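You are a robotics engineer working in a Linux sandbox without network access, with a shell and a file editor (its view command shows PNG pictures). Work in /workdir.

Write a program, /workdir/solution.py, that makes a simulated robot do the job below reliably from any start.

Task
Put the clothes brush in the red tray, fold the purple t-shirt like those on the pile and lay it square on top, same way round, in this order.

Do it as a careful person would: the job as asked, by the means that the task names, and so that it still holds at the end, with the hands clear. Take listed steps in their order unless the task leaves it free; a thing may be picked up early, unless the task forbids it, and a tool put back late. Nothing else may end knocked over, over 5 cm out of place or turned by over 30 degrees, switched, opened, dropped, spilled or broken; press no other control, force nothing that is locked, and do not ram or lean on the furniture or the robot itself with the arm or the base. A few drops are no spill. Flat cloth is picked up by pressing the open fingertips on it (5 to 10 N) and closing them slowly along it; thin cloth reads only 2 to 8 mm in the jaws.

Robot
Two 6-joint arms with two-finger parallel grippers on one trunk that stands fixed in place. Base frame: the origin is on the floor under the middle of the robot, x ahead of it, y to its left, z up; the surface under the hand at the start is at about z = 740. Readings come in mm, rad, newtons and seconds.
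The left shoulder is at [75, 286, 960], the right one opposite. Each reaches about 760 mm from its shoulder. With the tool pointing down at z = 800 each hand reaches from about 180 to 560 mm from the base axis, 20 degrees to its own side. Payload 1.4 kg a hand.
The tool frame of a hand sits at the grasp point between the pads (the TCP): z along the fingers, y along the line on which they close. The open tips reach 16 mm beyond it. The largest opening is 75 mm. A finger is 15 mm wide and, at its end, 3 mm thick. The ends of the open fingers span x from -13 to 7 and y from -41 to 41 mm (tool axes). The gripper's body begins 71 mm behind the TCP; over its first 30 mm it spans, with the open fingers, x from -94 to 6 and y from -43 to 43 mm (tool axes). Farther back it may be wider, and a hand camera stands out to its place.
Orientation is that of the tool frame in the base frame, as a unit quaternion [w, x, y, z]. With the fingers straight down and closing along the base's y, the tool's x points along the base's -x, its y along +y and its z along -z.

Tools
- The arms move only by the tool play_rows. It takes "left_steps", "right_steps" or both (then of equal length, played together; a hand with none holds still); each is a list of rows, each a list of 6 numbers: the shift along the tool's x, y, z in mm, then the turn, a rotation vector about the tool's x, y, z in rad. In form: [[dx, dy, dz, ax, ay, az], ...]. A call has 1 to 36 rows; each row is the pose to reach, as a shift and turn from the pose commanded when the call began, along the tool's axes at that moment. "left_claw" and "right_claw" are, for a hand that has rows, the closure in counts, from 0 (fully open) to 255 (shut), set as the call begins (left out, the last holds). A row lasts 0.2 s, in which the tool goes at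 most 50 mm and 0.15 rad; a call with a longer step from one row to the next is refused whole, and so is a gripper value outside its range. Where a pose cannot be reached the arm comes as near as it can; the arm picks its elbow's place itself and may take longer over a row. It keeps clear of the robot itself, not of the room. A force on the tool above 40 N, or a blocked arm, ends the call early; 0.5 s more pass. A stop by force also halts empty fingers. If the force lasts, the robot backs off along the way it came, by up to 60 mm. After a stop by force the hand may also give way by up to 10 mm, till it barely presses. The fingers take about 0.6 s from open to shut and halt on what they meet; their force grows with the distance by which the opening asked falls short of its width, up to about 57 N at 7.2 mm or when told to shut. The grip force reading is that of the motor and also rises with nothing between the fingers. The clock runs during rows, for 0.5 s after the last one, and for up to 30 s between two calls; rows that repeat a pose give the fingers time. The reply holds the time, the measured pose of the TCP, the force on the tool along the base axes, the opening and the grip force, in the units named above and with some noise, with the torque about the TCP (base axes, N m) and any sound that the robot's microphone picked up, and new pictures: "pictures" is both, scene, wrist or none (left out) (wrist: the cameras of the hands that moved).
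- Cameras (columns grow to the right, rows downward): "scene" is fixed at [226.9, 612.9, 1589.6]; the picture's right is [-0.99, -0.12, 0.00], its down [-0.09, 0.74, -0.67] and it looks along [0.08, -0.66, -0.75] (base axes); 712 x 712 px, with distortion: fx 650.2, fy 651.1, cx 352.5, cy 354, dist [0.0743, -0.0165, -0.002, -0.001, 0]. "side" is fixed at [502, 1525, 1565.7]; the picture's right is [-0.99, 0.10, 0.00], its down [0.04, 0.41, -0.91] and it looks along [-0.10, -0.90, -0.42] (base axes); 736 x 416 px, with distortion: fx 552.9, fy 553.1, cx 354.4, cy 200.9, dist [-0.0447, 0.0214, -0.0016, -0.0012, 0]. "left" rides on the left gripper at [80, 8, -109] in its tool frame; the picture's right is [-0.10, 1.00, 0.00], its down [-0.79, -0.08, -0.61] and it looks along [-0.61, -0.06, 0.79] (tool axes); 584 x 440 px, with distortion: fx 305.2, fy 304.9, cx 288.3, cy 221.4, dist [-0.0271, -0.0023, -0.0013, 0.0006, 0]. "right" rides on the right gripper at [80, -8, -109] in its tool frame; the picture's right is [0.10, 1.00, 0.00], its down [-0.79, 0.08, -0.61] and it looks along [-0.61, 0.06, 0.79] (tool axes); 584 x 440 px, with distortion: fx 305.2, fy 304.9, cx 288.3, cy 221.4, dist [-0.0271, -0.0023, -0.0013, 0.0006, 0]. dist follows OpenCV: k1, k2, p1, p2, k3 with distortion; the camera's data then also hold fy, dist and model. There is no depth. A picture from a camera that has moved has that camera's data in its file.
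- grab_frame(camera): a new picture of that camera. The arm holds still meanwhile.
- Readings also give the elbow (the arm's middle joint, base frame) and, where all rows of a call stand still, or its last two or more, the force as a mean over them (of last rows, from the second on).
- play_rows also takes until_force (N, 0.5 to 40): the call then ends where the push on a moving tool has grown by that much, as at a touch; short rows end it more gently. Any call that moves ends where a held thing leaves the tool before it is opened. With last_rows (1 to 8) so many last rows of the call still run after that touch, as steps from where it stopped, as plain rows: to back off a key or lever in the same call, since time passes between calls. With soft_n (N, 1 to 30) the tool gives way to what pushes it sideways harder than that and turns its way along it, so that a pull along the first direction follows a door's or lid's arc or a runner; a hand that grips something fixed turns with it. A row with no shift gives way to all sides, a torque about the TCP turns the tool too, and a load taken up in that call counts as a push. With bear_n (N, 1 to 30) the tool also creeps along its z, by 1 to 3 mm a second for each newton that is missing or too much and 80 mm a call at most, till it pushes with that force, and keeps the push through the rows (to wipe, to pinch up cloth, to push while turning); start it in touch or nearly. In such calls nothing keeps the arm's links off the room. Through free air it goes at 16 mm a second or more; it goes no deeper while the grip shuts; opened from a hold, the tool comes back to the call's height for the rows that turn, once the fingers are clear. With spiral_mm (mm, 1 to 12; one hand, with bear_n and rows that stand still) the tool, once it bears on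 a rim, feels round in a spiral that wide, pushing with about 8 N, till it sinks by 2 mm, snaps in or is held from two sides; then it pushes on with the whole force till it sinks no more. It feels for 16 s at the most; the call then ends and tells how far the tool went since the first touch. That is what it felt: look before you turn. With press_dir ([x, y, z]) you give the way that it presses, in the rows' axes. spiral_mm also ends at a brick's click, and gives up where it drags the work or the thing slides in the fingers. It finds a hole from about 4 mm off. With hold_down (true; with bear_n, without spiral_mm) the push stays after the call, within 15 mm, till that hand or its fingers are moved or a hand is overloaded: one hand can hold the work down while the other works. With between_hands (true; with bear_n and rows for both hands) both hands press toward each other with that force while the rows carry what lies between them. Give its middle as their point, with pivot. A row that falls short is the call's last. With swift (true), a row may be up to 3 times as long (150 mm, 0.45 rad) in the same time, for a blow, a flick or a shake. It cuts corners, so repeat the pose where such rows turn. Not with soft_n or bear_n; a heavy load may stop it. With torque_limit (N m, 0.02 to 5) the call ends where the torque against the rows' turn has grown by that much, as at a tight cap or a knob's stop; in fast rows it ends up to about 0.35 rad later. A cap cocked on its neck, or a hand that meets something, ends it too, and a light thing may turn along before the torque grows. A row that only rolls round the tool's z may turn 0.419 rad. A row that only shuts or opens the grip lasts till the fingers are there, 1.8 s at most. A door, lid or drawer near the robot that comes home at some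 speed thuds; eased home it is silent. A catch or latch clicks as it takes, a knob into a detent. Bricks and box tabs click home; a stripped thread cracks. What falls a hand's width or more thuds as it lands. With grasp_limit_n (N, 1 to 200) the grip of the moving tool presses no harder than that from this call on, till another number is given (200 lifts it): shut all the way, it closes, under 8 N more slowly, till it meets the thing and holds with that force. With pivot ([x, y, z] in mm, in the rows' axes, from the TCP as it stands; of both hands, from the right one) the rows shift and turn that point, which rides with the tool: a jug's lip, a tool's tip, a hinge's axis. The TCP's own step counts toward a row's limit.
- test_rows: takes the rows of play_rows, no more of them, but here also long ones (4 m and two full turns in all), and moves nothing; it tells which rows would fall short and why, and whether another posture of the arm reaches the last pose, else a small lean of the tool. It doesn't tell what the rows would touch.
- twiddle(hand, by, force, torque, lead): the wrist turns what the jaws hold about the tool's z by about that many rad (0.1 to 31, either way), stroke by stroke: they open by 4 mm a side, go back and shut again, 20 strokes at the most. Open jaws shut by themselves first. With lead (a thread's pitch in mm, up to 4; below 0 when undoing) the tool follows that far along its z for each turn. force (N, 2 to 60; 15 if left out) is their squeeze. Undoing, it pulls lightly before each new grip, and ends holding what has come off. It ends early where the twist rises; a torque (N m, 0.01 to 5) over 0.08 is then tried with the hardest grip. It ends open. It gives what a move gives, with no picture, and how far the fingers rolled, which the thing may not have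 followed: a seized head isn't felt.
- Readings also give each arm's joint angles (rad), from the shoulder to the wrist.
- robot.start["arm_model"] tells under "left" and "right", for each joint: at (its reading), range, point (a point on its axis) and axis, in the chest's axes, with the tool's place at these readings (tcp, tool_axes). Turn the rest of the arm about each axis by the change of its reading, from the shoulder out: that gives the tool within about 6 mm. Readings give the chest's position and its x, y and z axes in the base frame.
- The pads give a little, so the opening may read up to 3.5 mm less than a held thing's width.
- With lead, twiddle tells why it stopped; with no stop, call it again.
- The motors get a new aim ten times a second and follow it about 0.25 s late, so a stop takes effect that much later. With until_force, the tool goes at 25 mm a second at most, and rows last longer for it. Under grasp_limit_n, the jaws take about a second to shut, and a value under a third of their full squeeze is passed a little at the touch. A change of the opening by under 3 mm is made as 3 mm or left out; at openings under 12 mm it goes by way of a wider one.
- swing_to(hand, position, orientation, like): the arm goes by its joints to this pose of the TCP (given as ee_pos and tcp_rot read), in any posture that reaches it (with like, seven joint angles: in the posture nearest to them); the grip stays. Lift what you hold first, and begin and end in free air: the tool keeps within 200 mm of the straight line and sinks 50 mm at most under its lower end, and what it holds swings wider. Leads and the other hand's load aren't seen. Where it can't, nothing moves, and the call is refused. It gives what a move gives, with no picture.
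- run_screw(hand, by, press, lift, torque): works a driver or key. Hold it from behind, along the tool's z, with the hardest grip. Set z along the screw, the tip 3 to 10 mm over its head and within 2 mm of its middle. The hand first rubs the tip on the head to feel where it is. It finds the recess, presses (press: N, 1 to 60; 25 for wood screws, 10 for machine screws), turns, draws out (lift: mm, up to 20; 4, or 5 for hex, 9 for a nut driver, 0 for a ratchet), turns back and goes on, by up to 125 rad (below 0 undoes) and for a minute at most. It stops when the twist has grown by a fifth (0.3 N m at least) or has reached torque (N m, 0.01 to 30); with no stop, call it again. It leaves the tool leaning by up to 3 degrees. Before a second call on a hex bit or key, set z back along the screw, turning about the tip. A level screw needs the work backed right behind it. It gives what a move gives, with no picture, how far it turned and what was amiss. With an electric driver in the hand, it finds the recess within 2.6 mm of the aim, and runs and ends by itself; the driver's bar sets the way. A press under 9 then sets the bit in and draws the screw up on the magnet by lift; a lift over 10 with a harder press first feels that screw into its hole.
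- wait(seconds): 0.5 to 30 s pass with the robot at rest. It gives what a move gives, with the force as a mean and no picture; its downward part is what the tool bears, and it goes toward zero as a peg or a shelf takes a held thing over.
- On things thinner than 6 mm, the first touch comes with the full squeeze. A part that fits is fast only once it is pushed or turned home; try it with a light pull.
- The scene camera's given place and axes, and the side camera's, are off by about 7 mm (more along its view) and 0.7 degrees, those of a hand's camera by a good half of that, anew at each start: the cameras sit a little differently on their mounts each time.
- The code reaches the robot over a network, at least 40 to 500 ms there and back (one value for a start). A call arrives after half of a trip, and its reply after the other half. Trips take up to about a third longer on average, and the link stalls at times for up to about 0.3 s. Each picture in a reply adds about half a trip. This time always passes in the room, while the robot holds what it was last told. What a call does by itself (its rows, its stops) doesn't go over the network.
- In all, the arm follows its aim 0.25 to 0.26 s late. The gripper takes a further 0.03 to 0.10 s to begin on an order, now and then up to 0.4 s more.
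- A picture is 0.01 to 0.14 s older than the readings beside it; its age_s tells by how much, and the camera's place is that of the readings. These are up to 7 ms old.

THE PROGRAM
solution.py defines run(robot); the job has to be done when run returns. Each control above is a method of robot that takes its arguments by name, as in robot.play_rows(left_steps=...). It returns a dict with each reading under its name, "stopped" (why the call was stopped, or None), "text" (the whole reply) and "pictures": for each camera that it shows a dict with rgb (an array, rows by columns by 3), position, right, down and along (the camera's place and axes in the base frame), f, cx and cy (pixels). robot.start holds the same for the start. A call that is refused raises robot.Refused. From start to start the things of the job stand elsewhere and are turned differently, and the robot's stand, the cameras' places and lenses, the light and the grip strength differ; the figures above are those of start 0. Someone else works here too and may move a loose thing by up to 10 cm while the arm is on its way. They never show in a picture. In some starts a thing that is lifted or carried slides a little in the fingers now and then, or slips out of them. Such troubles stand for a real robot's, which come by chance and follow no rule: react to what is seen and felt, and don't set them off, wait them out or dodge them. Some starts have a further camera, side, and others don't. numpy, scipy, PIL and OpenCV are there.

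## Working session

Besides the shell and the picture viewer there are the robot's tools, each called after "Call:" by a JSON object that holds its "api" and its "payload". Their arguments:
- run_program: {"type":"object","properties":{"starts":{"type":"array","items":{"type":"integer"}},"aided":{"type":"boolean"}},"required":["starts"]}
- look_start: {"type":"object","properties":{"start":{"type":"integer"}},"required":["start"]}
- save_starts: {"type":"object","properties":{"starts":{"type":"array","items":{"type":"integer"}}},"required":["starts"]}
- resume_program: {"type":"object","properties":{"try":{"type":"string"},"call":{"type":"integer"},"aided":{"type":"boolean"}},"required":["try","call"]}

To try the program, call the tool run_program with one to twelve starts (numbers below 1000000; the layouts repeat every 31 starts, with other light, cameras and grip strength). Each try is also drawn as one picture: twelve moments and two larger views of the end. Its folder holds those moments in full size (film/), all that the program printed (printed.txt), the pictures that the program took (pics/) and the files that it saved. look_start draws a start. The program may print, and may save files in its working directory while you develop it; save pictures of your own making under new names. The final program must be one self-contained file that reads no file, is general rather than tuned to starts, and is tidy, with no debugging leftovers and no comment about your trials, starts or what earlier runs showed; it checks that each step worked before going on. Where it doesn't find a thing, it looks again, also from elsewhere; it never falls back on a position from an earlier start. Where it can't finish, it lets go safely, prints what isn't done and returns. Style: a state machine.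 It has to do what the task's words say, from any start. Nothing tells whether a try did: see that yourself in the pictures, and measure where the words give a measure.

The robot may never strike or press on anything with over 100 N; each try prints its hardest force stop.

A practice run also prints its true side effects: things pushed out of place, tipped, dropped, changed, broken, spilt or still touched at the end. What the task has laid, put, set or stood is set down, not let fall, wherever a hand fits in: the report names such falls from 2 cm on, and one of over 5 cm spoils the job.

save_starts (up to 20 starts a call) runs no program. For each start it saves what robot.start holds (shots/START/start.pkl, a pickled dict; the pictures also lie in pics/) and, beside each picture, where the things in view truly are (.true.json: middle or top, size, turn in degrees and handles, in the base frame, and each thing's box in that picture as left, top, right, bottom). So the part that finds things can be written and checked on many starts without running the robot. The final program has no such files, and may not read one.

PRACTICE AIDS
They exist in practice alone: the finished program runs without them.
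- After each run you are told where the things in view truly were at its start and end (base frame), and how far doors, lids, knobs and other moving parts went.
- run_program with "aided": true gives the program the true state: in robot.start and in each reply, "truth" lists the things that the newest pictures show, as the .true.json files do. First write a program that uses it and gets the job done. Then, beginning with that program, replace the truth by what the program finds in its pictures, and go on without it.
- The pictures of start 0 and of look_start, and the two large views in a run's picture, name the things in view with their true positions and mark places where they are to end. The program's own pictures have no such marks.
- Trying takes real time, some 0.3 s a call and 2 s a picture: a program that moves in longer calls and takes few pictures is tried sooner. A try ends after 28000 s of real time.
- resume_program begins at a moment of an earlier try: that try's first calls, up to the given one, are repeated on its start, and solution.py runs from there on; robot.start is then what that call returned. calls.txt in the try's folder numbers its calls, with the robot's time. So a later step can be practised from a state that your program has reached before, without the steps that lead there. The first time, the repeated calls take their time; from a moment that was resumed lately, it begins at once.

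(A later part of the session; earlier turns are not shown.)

```bash
cd /workdir; mkdir -p dev view; cat > dev/summ.py <<'E'
import pickle,json,numpy as np,glob,cv2
ims=[]
for i in range(31):
    s=pickle.load(open(f'shots/{i}/start.pkl','rb'))
    print('---',i,list(s['pictures']),'L',s['left_ee_pos'],'R',s['right_ee_pos'],'scene',s['pictures']['scene']['position'],s['pictures']['scene']['along'],s['pictures']['scene']['f'], 'chest', s['chest position'])
    seen={}
    for f in glob.glob(f'shots/{i}/pics/*.true.json'):
        for t in json.load(open(f))['things']:
            t.pop('box',None)
            seen[json.dumps(t)]=t
    for t in sorted(seen.values(),key=lambda t:t['name']):
        if 'top' in t: continue
        if 'corners' in t:
            print('   ',t['name'],t['centre'],'own',t.get('own_corners'),'neck',t.get('neck'),t['top_z'])
        else: print('   ',t['name'],t.get('centre'),t.get('size'),t.get('yaw'),t.get('foot_top_z'))
    im=s['pictures']['scene']['rgb'][...,::-1].copy()
    im=cv2.resize(im,(480,480),interpolation=cv2.INTER_AREA)
    cv2.putText(im,str(i),(5,30),0,1,(0,255,255),2)
    ims.append(im)
ims.append(ims[0]*0)
for k in range(0,32,12):
    g=ims[k:k+12]
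    while len(g)<12:g.append(ims[0]*0)
    cv2.imwrite(f'view/scenes{k//12}.png',np.vstack([np.hstack(g[r*4:r*4+4]) for r in range(3)]))
E
python3 dev/summ.py
```

```text
--- 0 ['scene', 'right', 'left', 'side'] L [264.7, 68.7, 990.3] R [243.0, -489.2, 982.3] scene [ 226.9  612.9 1589.6] [ 0.0801 -0.6617 -0.7455] 650.2 chest [-0.1, 0.0, 959.9]
    clothes brush [711.0, -438.0, 757.0] [44.0, 130.0, 34.0] -27.0 [740.0, 774.0]
    folded purple t-shirt [428.0, -477.0, 771.0] [215.0, 244.0, 21.0] -96.0 [761.0, 781.0]
    folded purple t-shirt [425.0, -478.0, 750.0] [215.0, 244.0, 21.0] -99.0 [738.0, 762.0]
    purple t-shirt [444.0, -40.0, 742.0] own [[184.0, 142.0, 742.0], [184.0, -222.0, 743.0], [571.0, -315.0, 743.0], [571.0, 234.0, 743.0]] neck [668.0, -40.0, 742.0] 747.0
    red tray [315.0, 295.0, 754.0] [110.0, 190.0, 28.0] -90.0 [740.0, 768.0]
--- 1 ['scene', 'right', 'left', 'side'] L [319.7, 229.6, 951.3] R [268.9, -51.1, 951.8] scene [ 350.8  977.1 1818.7] [-0.0355 -0.6694 -0.742 ] 843.7 chest [0.0, 0.1, 960.0]
    clothes brush [625.0, -345.0, 757.0] [44.0, 130.0, 34.0] 123.0 [740.0, 774.0]
    folded purple t-shirt [356.0, -301.0, 771.0] [215.0, 244.0, 21.0] -107.0 [761.0, 781.0]
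    folded purple t-shirt [355.0, -299.0, 750.0] [215.0, 244.0, 21.0] -109.0 [738.0, 762.0]
    purple t-shirt [444.0, 110.0, 742.0] own [[184.0, 292.0, 742.0], [184.0, -72.0, 743.0], [571.0, -165.0, 743.0], [571.0, 384.0, 743.0]] neck [668.0, 110.0, 742.0] 747.0
    red tray [315.0, 445.0, 754.0] [110.0, 190.0, 28.0] -90.0 [740.0, 768.0]
--- 2 ['scene', 'right', 'left', 'side'] L [260.4, 80.0, 1008.3] R [299.0, -557.2, 952.8] scene [ 431.5  740.3 1397. ] [-0.1851 -0.7693 -0.6115] 657.0 chest [0.1, -0.0, 960.2]
    clothes brush [612.0, -432.0, 757.0] [44.0, 130.0, 34.0] -29.0 [740.0, 774.0]
    folded purple t-shirt [348.0, -462.0, 771.0] [215.0, 244.0, 21.0] -90.0 [761.0, 781.0]
    folded purple t-shirt [345.0, -459.0, 750.0] [215.0, 244.0, 21.0] -92.0 [738.0, 762.0]
    purple t-shirt [444.0, -40.0, 742.0] own [[184.0, 142.0, 742.0], [184.0, -222.0, 743.0], [571.0, -315.0, 743.0], [571.0, 234.0, 743.0]] neck [668.0, -40.0, 742.0] 747.0
    red tray [315.0, 295.0, 754.0] [110.0, 190.0, 28.0] -90.0 [740.0, 768.0]
--- 3 ['scene', 'right', 'left', 'side'] L [264.4, 63.9, 995.8] R [242.3, -484.7, 985.0] scene [ 724.5  623.9 1426.2] [-0.4454 -0.6261 -0.64  ] 538.6 chest [-0.0, 0.1, 959.9]
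    clothes brush [574.0, -418.0, 757.0] [44.0, 130.0, 34.0] 133.0 [740.0, 774.0]
    folded purple t-shirt [342.0, -473.0, 771.0] [215.0, 244.0, 21.0] -92.0 [761.0, 781.0]
    folded purple t-shirt [339.0, -471.0, 750.0] [215.0, 244.0, 21.0] -94.0 [738.0, 762.0]
    purple t-shirt [444.0, -40.0, 742.0] own [[184.0, 142.0, 742.0], [184.0, -222.0, 743.0], [571.0, -315.0, 743.0], [571.0, 234.0, 743.0]] neck [668.0, -40.0, 742.0] 747.0
    red tray [315.0, 295.0, 754.0] [110.0, 190.0, 28.0] -90.0 [740.0, 768.0]
--- 4 ['scene', 'right', 'left', 'side'] L [256.2, 90.5, 1004.2] R [245.7, -481.6, 992.4] scene [ 409.2  700.5 2005.8] [-0.0396 -0.5324 -0.8456] 926.1 chest [0.0, -0.1, 960.1]
    clothes brush [733.0, -397.0, 757.0] [44.0, 130.0, 34.0] 52.0 [740.0, 774.0]
    folded purple t-shirt [336.0, -460.0, 771.0] [215.0, 244.0, 21.0] -90.0 [761.0, 781.0]
    folded purple t-shirt [333.0, -457.0, 750.0] [215.0, 244.0, 21.0] -93.0 [738.0, 762.0]
    purple t-shirt [444.0, -40.0, 742.0] own [[184.0, 142.0, 742.0], [184.0, -222.0, 743.0], [571.0, -315.0, 743.0], [571.0, 234.0, 743.0]] neck [668.0, -40.0, 742.0] 747.0
    red tray [315.0, 295.0, 754.0] [110.0, 190.0, 28.0] -90.0 [740.0, 768.0]
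--- 5 ['scene', 'right', 'left', 'side'] L [335.7, 272.4, 997.4] R [291.5, -419.7, 950.0] scene [ 263.3  833.6 1419.4] [ 0.041  -0.7654 -0.6423] 653.8 chest [0.0, 0.0, 960.1]
    clothes brush [711.0, -269.0, 757.0] [44.0, 130.0, 34.0] -105.0 [740.0, 774.0]
    folded purple t-shirt [395.0, -299.0, 771.0] [215.0, 244.0, 21.0] -80.0 [761.0, 781.0]
    folded purple t-shirt [395.0, -289.0, 750.0] [215.0, 244.0, 21.0] -83.0 [738.0, 762.0]
    purple t-shirt [444.0, 110.0, 742.0] own [[184.0, 292.0, 742.0], [184.0, -72.0, 743.0], [571.0, -164.0, 743.0], [571.0, 384.0, 743.0]] neck [668.0, 110.0, 742.0] 747.0
    red tray [315.0, 445.0, 754.0] [110.0, 190.0, 28.0] -90.0 [740.0, 768.0]
--- 6 ['scene', 'right', 'left', 'side'] L [312.3, 116.2, 987.3] R [306.3, -549.6, 953.4] scene [ 697.3  418.1 1734.3] [-0.2941 -0.4035 -0.8664] 478.4 chest [-0.1, 0.1, 960.2]
    clothes brush [733.0, -392.0, 757.0] [44.0, 130.0, 34.0] -43.0 [740.0, 774.0]
    folded purple t-shirt [350.0, -420.0, 771.0] [215.0, 244.0, 21.0] -99.0 [761.0, 781.0]
    folded purple t-shirt [348.0, -424.0, 750.0] [215.0, 244.0, 21.0] -102.0 [738.0, 762.0]
    purple t-shirt [444.0, -40.0, 742.0] own [[184.0, 142.0, 742.0], [184.0, -222.0, 743.0], [571.0, -315.0, 743.0], [571.0, 234.0, 743.0]] neck [668.0, -40.0, 742.0] 747.0
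    red tray [315.0, 295.0, 754.0] [110.0, 190.0, 28.0] -90.0 [740.0, 768.0]
--- 7 ['scene', 'right', 'left', 'side'] L [351.8, 174.2, 952.3] R [279.7, -442.8, 950.4] scene [ 461.4  808.8 1430.5] [-0.1565 -0.7472 -0.6459] 590.5 chest [-0.1, -0.0, 960.0]
    clothes brush [715.0, -314.0, 757.0] [44.0, 130.0, 34.0] 26.0 [740.0, 774.0]
    folded purple t-shirt [359.0, -349.0, 771.0] [215.0, 244.0, 21.0] -88.0 [761.0, 781.0]
    folded purple t-shirt [357.0, -344.0, 750.0] [215.0, 244.0, 21.0] -90.0 [738.0, 762.0]
    purple t-shirt [444.0, 60.0, 742.0] own [[184.0, 242.0, 742.0], [184.0, -122.0, 743.0], [571.0, -215.0, 743.0], [571.0, 334.0, 743.0]] neck [668.0, 60.0, 742.0] 747.0
    red tray [315.0, 395.0, 754.0] [110.0, 190.0, 28.0] -90.0 [740.0, 768.0]
--- 8 ['scene', 'right', 'left', 'side'] L [307.2, 128.1, 952.3] R [272.6, -450.3, 989.9] scene [  679.4 -1011.3  1723.4] [-0.1311  0.7416 -0.6579] 940.3 chest [0.1, 0.2, 959.8]
    clothes brush [720.0, -383.0, 757.0] [44.0, 130.0, 34.0] -91.0 [740.0, 774.0]
    folded purple t-shirt [452.0, -374.0, 771.0] [215.0, 244.0, 21.0] -76.0 [761.0, 781.0]
    folded purple t-shirt [451.0, -364.0, 750.0] [215.0, 244.0, 21.0] -78.0 [738.0, 762.0]
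    purple t-shirt [494.0, 60.0, 742.0] own [[234.0, 242.0, 742.0], [234.0, -122.0, 743.0], [621.0, -215.0, 743.0], [621.0, 334.0, 743.0]] neck [718.0, 60.0, 742.0] 747.0
    red tray [365.0, 395.0, 754.0] [110.0, 190.0, 28.0] -90.0 [740.0, 768.0]
--- 9 ['scene', 'right', 'left', 'side'] L [354.7, 284.2, 951.7] R [267.9, -45.8, 951.9] scene [ 722.9  726.4 1554.6] [-0.3291 -0.5926 -0.7352] 528.7 chest [0.0, -0.0, 960.0]
    clothes brush [736.0, -230.0, 757.0] [44.0, 130.0, 34.0] 73.0 [740.0, 774.0]
    folded purple t-shirt [341.0, -323.0, 771.0] [215.0, 244.0, 21.0] -80.0 [761.0, 781.0]
    folded purple t-shirt [340.0, -313.0, 750.0] [215.0, 244.0, 21.0] -82.0 [738.0, 762.0]
    purple t-shirt [444.0, 110.0, 742.0] own [[184.0, 292.0, 742.0], [184.0, -72.0, 743.0], [571.0, -165.0, 743.0], [571.0, 384.0, 743.0]] neck [668.0, 110.0, 742.0] 747.0
    red tray [315.0, 445.0, 754.0] [110.0, 190.0, 28.0] -90.0 [740.0, 768.0]
--- 10 ['scene', 'right', 'left', 'side'] L [316.3, 97.1, 951.9] R [254.3, -474.1, 1000.3] scene [ 680.8  673.2 1498.3] [-0.3668 -0.6308 -0.6838] 520.6 chest [-0.1, -0.0, 960.2]
    clothes brush [643.0, -463.0, 757.0] [44.0, 130.0, 34.0] -122.0 [740.0, 774.0]
    folded purple t-shirt [325.0, -393.0, 771.0] [215.0, 244.0, 21.0] -90.0 [761.0, 781.0]
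    folded purple t-shirt [322.0, -390.0, 750.0] [215.0, 244.0, 21.0] -92.0 [738.0, 762.0]
    purple t-shirt [444.0, 10.0, 742.0] own [[184.0, 192.0, 742.0], [184.0, -172.0, 743.0], [571.0, -265.0, 743.0], [571.0, 284.0, 743.0]] neck [668.0, 10.0, 742.0] 747.0
    red tray [315.0, 345.0, 754.0] [110.0, 190.0, 28.0] -90.0 [740.0, 768.0]
--- 11 ['scene', 'right', 'left', 'side'] L [296.5, 152.9, 982.5] R [349.4, -495.8, 950.5] scene [ 212.9  718.5 1466.9] [ 0.1162 -0.7161 -0.6883] 632.6 chest [-0.0, 0.1, 960.0]
    clothes brush [647.0, -310.0, 757.0] [44.0, 130.0, 34.0] -99.0 [740.0, 774.0]
    folded purple t-shirt [389.0, -374.0, 771.0] [215.0, 244.0, 21.0] -93.0 [761.0, 781.0]
    folded purple t-shirt [386.0, -373.0, 750.0] [215.0, 244.0, 21.0] -96.0 [738.0, 762.0]
    purple t-shirt [494.0, 60.0, 742.0] own [[234.0, 242.0, 742.0], [234.0, -122.0, 743.0], [621.0, -214.0, 743.0], [621.0, 334.0, 743.0]] neck [718.0, 60.0, 742.0] 747.0
    red tray [365.0, 395.0, 754.0] [110.0, 190.0, 28.0] -90.0 [740.0, 768.0]
--- 12 ['scene', 'right', 'left', 'side'] L [325.7, 70.9, 952.4] R [243.2, -482.4, 1023.1] scene [ 458.9  735.  1403.6] [-0.2095 -0.7558 -0.6204] 649.3 chest [0.1, 0.0, 960.2]
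    clothes brush [601.0, -399.0, 757.0] [44.0, 130.0, 34.0] 115.0 [740.0, 774.0]
    folded purple t-shirt [360.0, -474.0, 771.0] [215.0, 244.0, 21.0] -73.0 [761.0, 781.0]
    folded purple t-shirt [358.0, -465.0, 750.0] [215.0, 244.0, 21.0] -75.0 [738.0, 762.0]
    purple t-shirt [444.0, -40.0, 742.0] own [[184.0, 142.0, 742.0], [184.0, -222.0, 743.0], [571.0, -315.0, 743.0], [571.0, 234.0, 743.0]] neck [668.0, -40.0, 742.0] 747.0
    red tray [315.0, 295.0, 754.0] [110.0, 190.0, 28.0] -90.0 [740.0, 768.0]
--- 13 ['scene', 'right', 'left', 'side'] L [326.6, 73.5, 952.1] R [294.3, -559.6, 952.8] scene [ 273.2 -970.9 1926. ] [ 0.123   0.5782 -0.8066] 951.4 chest [-0.1, -0.1, 959.9]
    clothes brush [619.0, -464.0, 757.0] [44.0, 130.0, 34.0] 71.0 [740.0, 774.0]
    folded purple t-shirt [355.0, -415.0, 771.0] [215.0, 244.0, 21.0] -99.0 [761.0, 781.0]
    folded purple t-shirt [353.0, -419.0, 750.0] [215.0, 244.0, 21.0] -102.0 [738.0, 762.0]
    purple t-shirt [444.0, -40.0, 742.0] own [[184.0, 142.0, 742.0], [184.0, -222.0, 743.0], [571.0, -315.0, 743.0], [571.0, 234.0, 743.0]] neck [668.0, -40.0, 742.0] 747.0
    red tray [315.0, 295.0, 754.0] [110.0, 190.0, 28.0] -90.0 [740.0, 768.0]
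--- 14 ['scene', 'right', 'left', 'side'] L [309.8, 124.8, 952.3] R [275.6, -449.0, 981.1] scene [ 642.7  661.  1581.7] [-0.296  -0.5767 -0.7614] 511.9 chest [0.1, 0.0, 959.9]
    clothes brush [697.0, -366.0, 757.0] [44.0, 130.0, 34.0] 121.0 [740.0, 774.0]
    folded purple t-shirt [385.0, -374.0, 771.0] [215.0, 244.0, 21.0] -88.0 [761.0, 781.0]
    folded purple t-shirt [382.0, -370.0, 750.0] [215.0, 244.0, 21.0] -91.0 [738.0, 762.0]
    purple t-shirt [444.0, 60.0, 742.0] own [[184.0, 242.0, 742.0], [184.0, -122.0, 743.0], [571.0, -215.0, 743.0], [571.0, 334.0, 743.0]] neck [668.0, 60.0, 742.0] 747.0
    red tray [315.0, 395.0, 754.0] [110.0, 190.0, 28.0] -90.0 [740.0, 768.0]
--- 15 ['scene', 'right', 'left', 'side'] L [352.2, 176.1, 952.2] R [340.6, -507.5, 952.3] scene [ 546.9  631.8 1602.4] [-0.2153 -0.5635 -0.7976] 579.8 chest [-0.2, 0.1, 960.2]
    clothes brush [651.0, -395.0, 757.0] [44.0, 130.0, 34.0] 75.0 [740.0, 774.0]
    folded purple t-shirt [389.0, -318.0, 771.0] [215.0, 244.0, 21.0] -85.0 [761.0, 781.0]
    folded purple t-shirt [390.0, -311.0, 750.0] [215.0, 244.0, 21.0] -88.0 [738.0, 762.0]
    purple t-shirt [494.0, 60.0, 742.0] own [[234.0, 242.0, 742.0], [234.0, -122.0, 743.0], [621.0, -214.0, 743.0], [621.0, 334.0, 743.0]] neck [718.0, 60.0, 742.0] 747.0
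    red tray [365.0, 395.0, 754.0] [110.0, 190.0, 28.0] -90.0 [740.0, 768.0]
--- 16 ['scene', 'right', 'left', 'side'] L [310.8, 124.6, 952.2] R [332.6, -517.5, 951.3] scene [ 568.9  627.8 1598.3] [-0.2282 -0.573  -0.7871] 526.7 chest [-0.2, 0.1, 959.9]
    clothes brush [710.0, -321.0, 757.0] [44.0, 130.0, 34.0] -150.0 [740.0, 774.0]
    folded purple t-shirt [336.0, -396.0, 771.0] [215.0, 244.0, 21.0] -85.0 [761.0, 781.0]
    folded purple t-shirt [337.0, -390.0, 750.0] [215.0, 244.0, 21.0] -88.0 [738.0, 762.0]
    purple t-shirt [444.0, 10.0, 742.0] own [[184.0, 192.0, 742.0], [184.0, -172.0, 743.0], [571.0, -264.0, 743.0], [571.0, 284.0, 743.0]] neck [668.0, 10.0, 742.0] 747.0
    red tray [315.0, 345.0, 754.0] [110.0, 190.0, 28.0] -90.0 [740.0, 768.0]
--- 17 ['scene', 'right', 'left', 'side'] L [297.6, 152.3, 996.4] R [352.0, -178.7, 951.1] scene [ 615.   518.3 1645.4] [-0.2844 -0.473  -0.8339] 504.5 chest [-0.1, 0.1, 960.2]
    clothes brush [638.0, -383.0, 757.0] [44.0, 130.0, 34.0] 32.0 [740.0, 774.0]
    folded purple t-shirt [351.0, -434.0, 771.0] [215.0, 244.0, 21.0] -100.0 [761.0, 781.0]
    folded purple t-shirt [349.0, -437.0, 750.0] [215.0, 244.0, 21.0] -102.0 [738.0, 762.0]
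    purple t-shirt [444.0, 10.0, 742.0] own [[184.0, 192.0, 742.0], [184.0, -172.0, 743.0], [571.0, -265.0, 743.0], [571.0, 284.0, 743.0]] neck [668.0, 10.0, 742.0] 747.0
    red tray [315.0, 345.0, 754.0] [110.0, 190.0, 28.0] -90.0 [740.0, 768.0]
--- 18 ['scene', 'right', 'left', 'side'] L [294.7, 159.0, 1024.6] R [265.8, -463.7, 951.1] scene [ 603.   586.2 1630.1] [-0.2558 -0.5309 -0.8079] 519.7 chest [0.0, -0.0, 960.1]
    clothes brush [696.0, -335.0, 757.0] [44.0, 130.0, 34.0] 80.0 [740.0, 774.0]
    folded purple t-shirt [385.0, -429.0, 771.0] [215.0, 244.0, 21.0] -92.0 [761.0, 781.0]
    folded purple t-shirt [382.0, -428.0, 750.0] [215.0, 244.0, 21.0] -94.0 [738.0, 762.0]
    purple t-shirt [444.0, 10.0, 742.0] own [[184.0, 192.0, 742.0], [184.0, -172.0, 743.0], [571.0, -265.0, 743.0], [571.0, 284.0, 743.0]] neck [668.0, 10.0, 742.0] 747.0
    red tray [315.0, 345.0, 754.0] [110.0, 190.0, 28.0] -90.0 [740.0, 768.0]
--- 19 ['scene', 'right', 'left', 'side'] L [330.0, 210.3, 951.1] R [349.8, -496.0, 951.8] scene [ 660.1  705.9 1951.5] [-0.2453 -0.4793 -0.8427] 796.8 chest [0.0, -0.2, 960.1]
    clothes brush [617.0, -328.0, 757.0] [44.0, 130.0, 34.0] -35.0 [740.0, 774.0]
    folded purple t-shirt [406.0, -351.0, 771.0] [215.0, 244.0, 21.0] -85.0 [761.0, 781.0]
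    folded purple t-shirt [406.0, -345.0, 750.0] [215.0, 244.0, 21.0] -88.0 [738.0, 762.0]
    purple t-shirt [444.0, 60.0, 742.0] own [[184.0, 242.0, 742.0], [184.0, -122.0, 743.0], [571.0, -215.0, 743.0], [571.0, 334.0, 743.0]] neck [668.0, 60.0, 742.0] 747.0
    red tray [315.0, 395.0, 754.0] [110.0, 190.0, 28.0] -90.0 [740.0, 768.0]
--- 20 ['scene', 'right', 'left', 'side'] L [293.6, 158.0, 1006.2] R [342.8, -504.9, 951.6] scene [ 685.6 -574.2 1635.9] [-0.294   0.5046 -0.8118] 586.9 chest [0.0, -0.0, 960.1]
    clothes brush [637.0, -374.0, 757.0] [44.0, 130.0, 34.0] 28.0 [740.0, 774.0]
    folded purple t-shirt [424.0, -367.0, 771.0] [215.0, 244.0, 21.0] -82.0 [761.0, 781.0]
    folded purple t-shirt [424.0, -358.0, 750.0] [215.0, 244.0, 21.0] -85.0 [738.0, 762.0]
    purple t-shirt [494.0, 60.0, 742.0] own [[234.0, 242.0, 742.0], [234.0, -122.0, 743.0], [621.0, -214.0, 743.0], [621.0, 334.0, 743.0]] neck [718.0, 60.0, 742.0] 747.0
    red tray [365.0, 395.0, 754.0] [110.0, 190.0, 28.0] -90.0 [740.0, 768.0]
--- 21 ['scene', 'right', 'left', 'side'] L [304.4, 137.1, 983.6] R [325.5, -525.2, 951.0] scene [ 651.8  678.9 1491. ] [-0.3411 -0.6341 -0.6939] 534.1 chest [-0.0, 0.0, 959.8]
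    clothes brush [645.0, -378.0, 757.0] [44.0, 130.0, 34.0] 109.0 [740.0, 774.0]
    folded purple t-shirt [323.0, -406.0, 771.0] [215.0, 244.0, 21.0] -87.0 [761.0, 781.0]
    folded purple t-shirt [321.0, -401.0, 750.0] [215.0, 244.0, 21.0] -90.0 [738.0, 762.0]
    purple t-shirt [444.0, 10.0, 742.0] own [[184.0, 192.0, 742.0], [184.0, -172.0, 743.0], [571.0, -265.0, 743.0], [571.0, 284.0, 743.0]] neck [668.0, 10.0, 742.0] 747.0
    red tray [315.0, 345.0, 754.0] [110.0, 190.0, 28.0] -90.0 [740.0, 768.0]
--- 22 ['scene', 'right', 'left', 'side'] L [295.5, 156.5, 1017.9] R [281.1, -440.3, 950.8] scene [ 672.3 -472.9 1665.2] [-0.2423  0.4752 -0.8458] 596.7 chest [-0.0, -0.0, 960.1]
    clothes brush [694.0, -274.0, 757.0] [44.0, 130.0, 34.0] -179.0 [740.0, 774.0]
    folded purple t-shirt [377.0, -351.0, 771.0] [215.0, 244.0, 21.0] -93.0 [761.0, 781.0]
    folded purple t-shirt [375.0, -351.0, 750.0] [215.0, 244.0, 21.0] -96.0 [738.0, 762.0]
    purple t-shirt [494.0, 60.0, 742.0] own [[234.0, 242.0, 742.0], [234.0, -122.0, 743.0], [621.0, -215.0, 743.0], [621.0, 334.0, 743.0]] neck [718.0, 60.0, 742.0] 747.0
    red tray [365.0, 395.0, 754.0] [110.0, 190.0, 28.0] -90.0 [740.0, 768.0]
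--- 23 ['scene', 'right', 'left', 'side'] L [345.3, 192.6, 952.2] R [265.0, -463.1, 951.6] scene [ 679.   489.9 1631.2] [-0.3446 -0.4518 -0.8229] 504.5 chest [0.1, -0.1, 960.1]
    clothes brush [625.0, -340.0, 757.0] [44.0, 130.0, 34.0] 141.0 [740.0, 774.0]
    folded purple t-shirt [335.0, -364.0, 771.0] [215.0, 244.0, 21.0] -81.0 [761.0, 781.0]
    folded purple t-shirt [335.0, -354.0, 750.0] [215.0, 244.0, 21.0] -83.0 [738.0, 762.0]
    purple t-shirt [444.0, 10.0, 742.0] own [[184.0, 192.0, 742.0], [184.0, -172.0, 743.0], [571.0, -265.0, 743.0], [571.0, 284.0, 743.0]] neck [668.0, 10.0, 742.0] 747.0
    red tray [315.0, 345.0, 754.0] [110.0, 190.0, 28.0] -90.0 [740.0, 768.0]
--- 24 ['scene', 'right', 'left', 'side'] L [337.4, 205.5, 981.7] R [369.4, -459.2, 952.3] scene [ 114.6 -480.3 1667.2] [ 0.4025  0.5347 -0.743 ] 799.3 chest [-0.1, 0.0, 960.1]
    clothes brush [668.0, -212.0, 757.0] [44.0, 130.0, 34.0] 177.0 [740.0, 774.0]
    folded purple t-shirt [378.0, -277.0, 771.0] [215.0, 244.0, 21.0] -99.0 [761.0, 781.0]
    folded purple t-shirt [376.0, -280.0, 750.0] [215.0, 244.0, 21.0] -101.0 [738.0, 762.0]
    purple t-shirt [494.0, 110.0, 742.0] own [[234.0, 292.0, 742.0], [234.0, -72.0, 743.0], [621.0, -165.0, 743.0], [621.0, 384.0, 743.0]] neck [718.0, 110.0, 742.0] 747.0
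    red tray [365.0, 445.0, 754.0] [110.0, 190.0, 28.0] -90.0 [740.0, 768.0]
--- 25 ['scene', 'right', 'left', 'side'] L [323.8, 83.7, 952.0] R [296.7, -558.8, 952.7] scene [  112.2 -1314.3  2167.4] [ 0.1842  0.6566 -0.7314] 951.4 chest [0.2, -0.1, 959.9]
    clothes brush [741.0, -464.0, 757.0] [44.0, 130.0, 34.0] 170.0 [740.0, 774.0]
    folded purple t-shirt [350.0, -478.0, 771.0] [215.0, 244.0, 21.0] -116.0 [761.0, 781.0]
    folded purple t-shirt [349.0, -469.0, 750.0] [215.0, 244.0, 21.0] -119.0 [738.0, 762.0]
    purple t-shirt [444.0, -40.0, 742.0] own [[184.0, 142.0, 742.0], [184.0, -222.0, 743.0], [571.0, -315.0, 743.0], [571.0, 234.0, 743.0]] neck [668.0, -40.0, 742.0] 747.0
    red tray [315.0, 295.0, 754.0] [110.0, 190.0, 28.0] -90.0 [740.0, 768.0]
--- 26 ['scene', 'right', 'left', 'side'] L [314.2, 110.1, 952.2] R [241.6, -486.9, 980.4] scene [  -36.5 -1105.2  2243.1] [ 0.2569  0.5779 -0.7747] 951.4 chest [-0.0, 0.1, 960.0]
    clothes brush [693.0, -445.0, 757.0] [44.0, 130.0, 34.0] 32.0 [740.0, 774.0]
    folded purple t-shirt [324.0, -458.0, 771.0] [215.0, 244.0, 21.0] -86.0 [761.0, 781.0]
    folded purple t-shirt [324.0, -452.0, 750.0] [215.0, 244.0, 21.0] -89.0 [738.0, 762.0]
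    purple t-shirt [444.0, -40.0, 742.0] own [[184.0, 142.0, 742.0], [184.0, -222.0, 743.0], [571.0, -315.0, 743.0], [571.0, 234.0, 743.0]] neck [668.0, -40.0, 742.0] 747.0
    red tray [315.0, 295.0, 754.0] [110.0, 190.0, 28.0] -90.0 [740.0, 768.0]
--- 27 ['scene', 'right', 'left', 'side'] L [306.0, 250.4, 952.3] R [269.2, -32.6, 952.1] scene [ 411.4  714.9 1594.3] [-0.0886 -0.5969 -0.7974] 638.2 chest [0.0, -0.1, 960.1]
    clothes brush [686.0, -221.0, 757.0] [44.0, 130.0, 34.0] -138.0 [740.0, 774.0]
    folded purple t-shirt [368.0, -321.0, 771.0] [215.0, 244.0, 21.0] -92.0 [761.0, 781.0]
    folded purple t-shirt [365.0, -320.0, 750.0] [215.0, 244.0, 21.0] -95.0 [738.0, 762.0]
    purple t-shirt [444.0, 110.0, 742.0] own [[184.0, 292.0, 742.0], [184.0, -72.0, 743.0], [571.0, -165.0, 743.0], [571.0, 384.0, 743.0]] neck [668.0, 110.0, 742.0] 747.0
    red tray [315.0, 445.0, 754.0] [110.0, 190.0, 28.0] -90.0 [740.0, 768.0]
--- 28 ['scene', 'right', 'left', 'side'] L [257.7, 93.3, 1006.7] R [261.0, -467.8, 1004.5] scene [ 386.8  693.6 1524.9] [-0.116  -0.6784 -0.7255] 649.8 chest [0.0, 0.1, 959.9]
    clothes brush [631.0, -391.0, 757.0] [44.0, 130.0, 34.0] 55.0 [740.0, 774.0]
    folded purple t-shirt [310.0, -350.0, 771.0] [215.0, 244.0, 21.0] -91.0 [761.0, 781.0]
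    folded purple t-shirt [307.0, -348.0, 750.0] [215.0, 244.0, 21.0] -93.0 [738.0, 762.0]
    purple t-shirt [444.0, 10.0, 742.0] own [[184.0, 192.0, 742.0], [184.0, -172.0, 743.0], [571.0, -265.0, 743.0], [571.0, 284.0, 743.0]] neck [668.0, 10.0, 742.0] 747.0
    red tray [315.0, 345.0, 754.0] [110.0, 190.0, 28.0] -90.0 [740.0, 768.0]
--- 29 ['scene', 'right', 'left', 'side'] L [315.0, 107.2, 952.5] R [265.5, -463.7, 951.2] scene [ 610.5  726.9 1354.8] [-0.3605 -0.7143 -0.5998] 567.1 chest [0.1, -0.1, 959.8]
    clothes brush [582.0, -345.0, 757.0] [44.0, 130.0, 34.0] -12.0 [740.0, 774.0]
    folded purple t-shirt [324.0, -419.0, 771.0] [215.0, 244.0, 21.0] -82.0 [761.0, 781.0]
    folded purple t-shirt [324.0, -411.0, 750.0] [215.0, 244.0, 21.0] -85.0 [738.0, 762.0]
    purple t-shirt [444.0, 10.0, 742.0] own [[184.0, 192.0, 742.0], [184.0, -172.0, 743.0], [571.0, -265.0, 743.0], [571.0, 284.0, 743.0]] neck [668.0, 10.0, 742.0] 747.0
    red tray [315.0, 345.0, 754.0] [110.0, 190.0, 28.0] -90.0 [740.0, 768.0]
--- 30 ['scene', 'right', 'left', 'side'] L [271.2, 36.8, 974.5] R [276.2, -578.3, 952.8] scene [ 715.3  953.4 1636.8] [-0.2959 -0.7419 -0.6017] 817.4 chest [0.0, 0.2, 960.1]
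    clothes brush [662.0, -455.0, 757.0] [44.0, 130.0, 34.0] -54.0 [740.0, 774.0]
    folded purple t-shirt [411.0, -516.0, 771.0] [215.0, 244.0, 21.0] -74.0 [761.0, 781.0]
    folded purple t-shirt [410.0, -507.0, 750.0] [215.0, 244.0, 21.0] -77.0 [738.0, 762.0]
    purple t-shirt [444.0, -90.0, 742.0] own [[184.0, 92.0, 742.0], [184.0, -272.0, 743.0], [571.0, -365.0, 743.0], [571.0, 184.0, 743.0]] neck [668.0, -90.0, 742.0] 747.0
    red tray [315.0, 245.0, 754.0] [110.0, 190.0, 28.0] -90.0 [740.0, 768.0]
```

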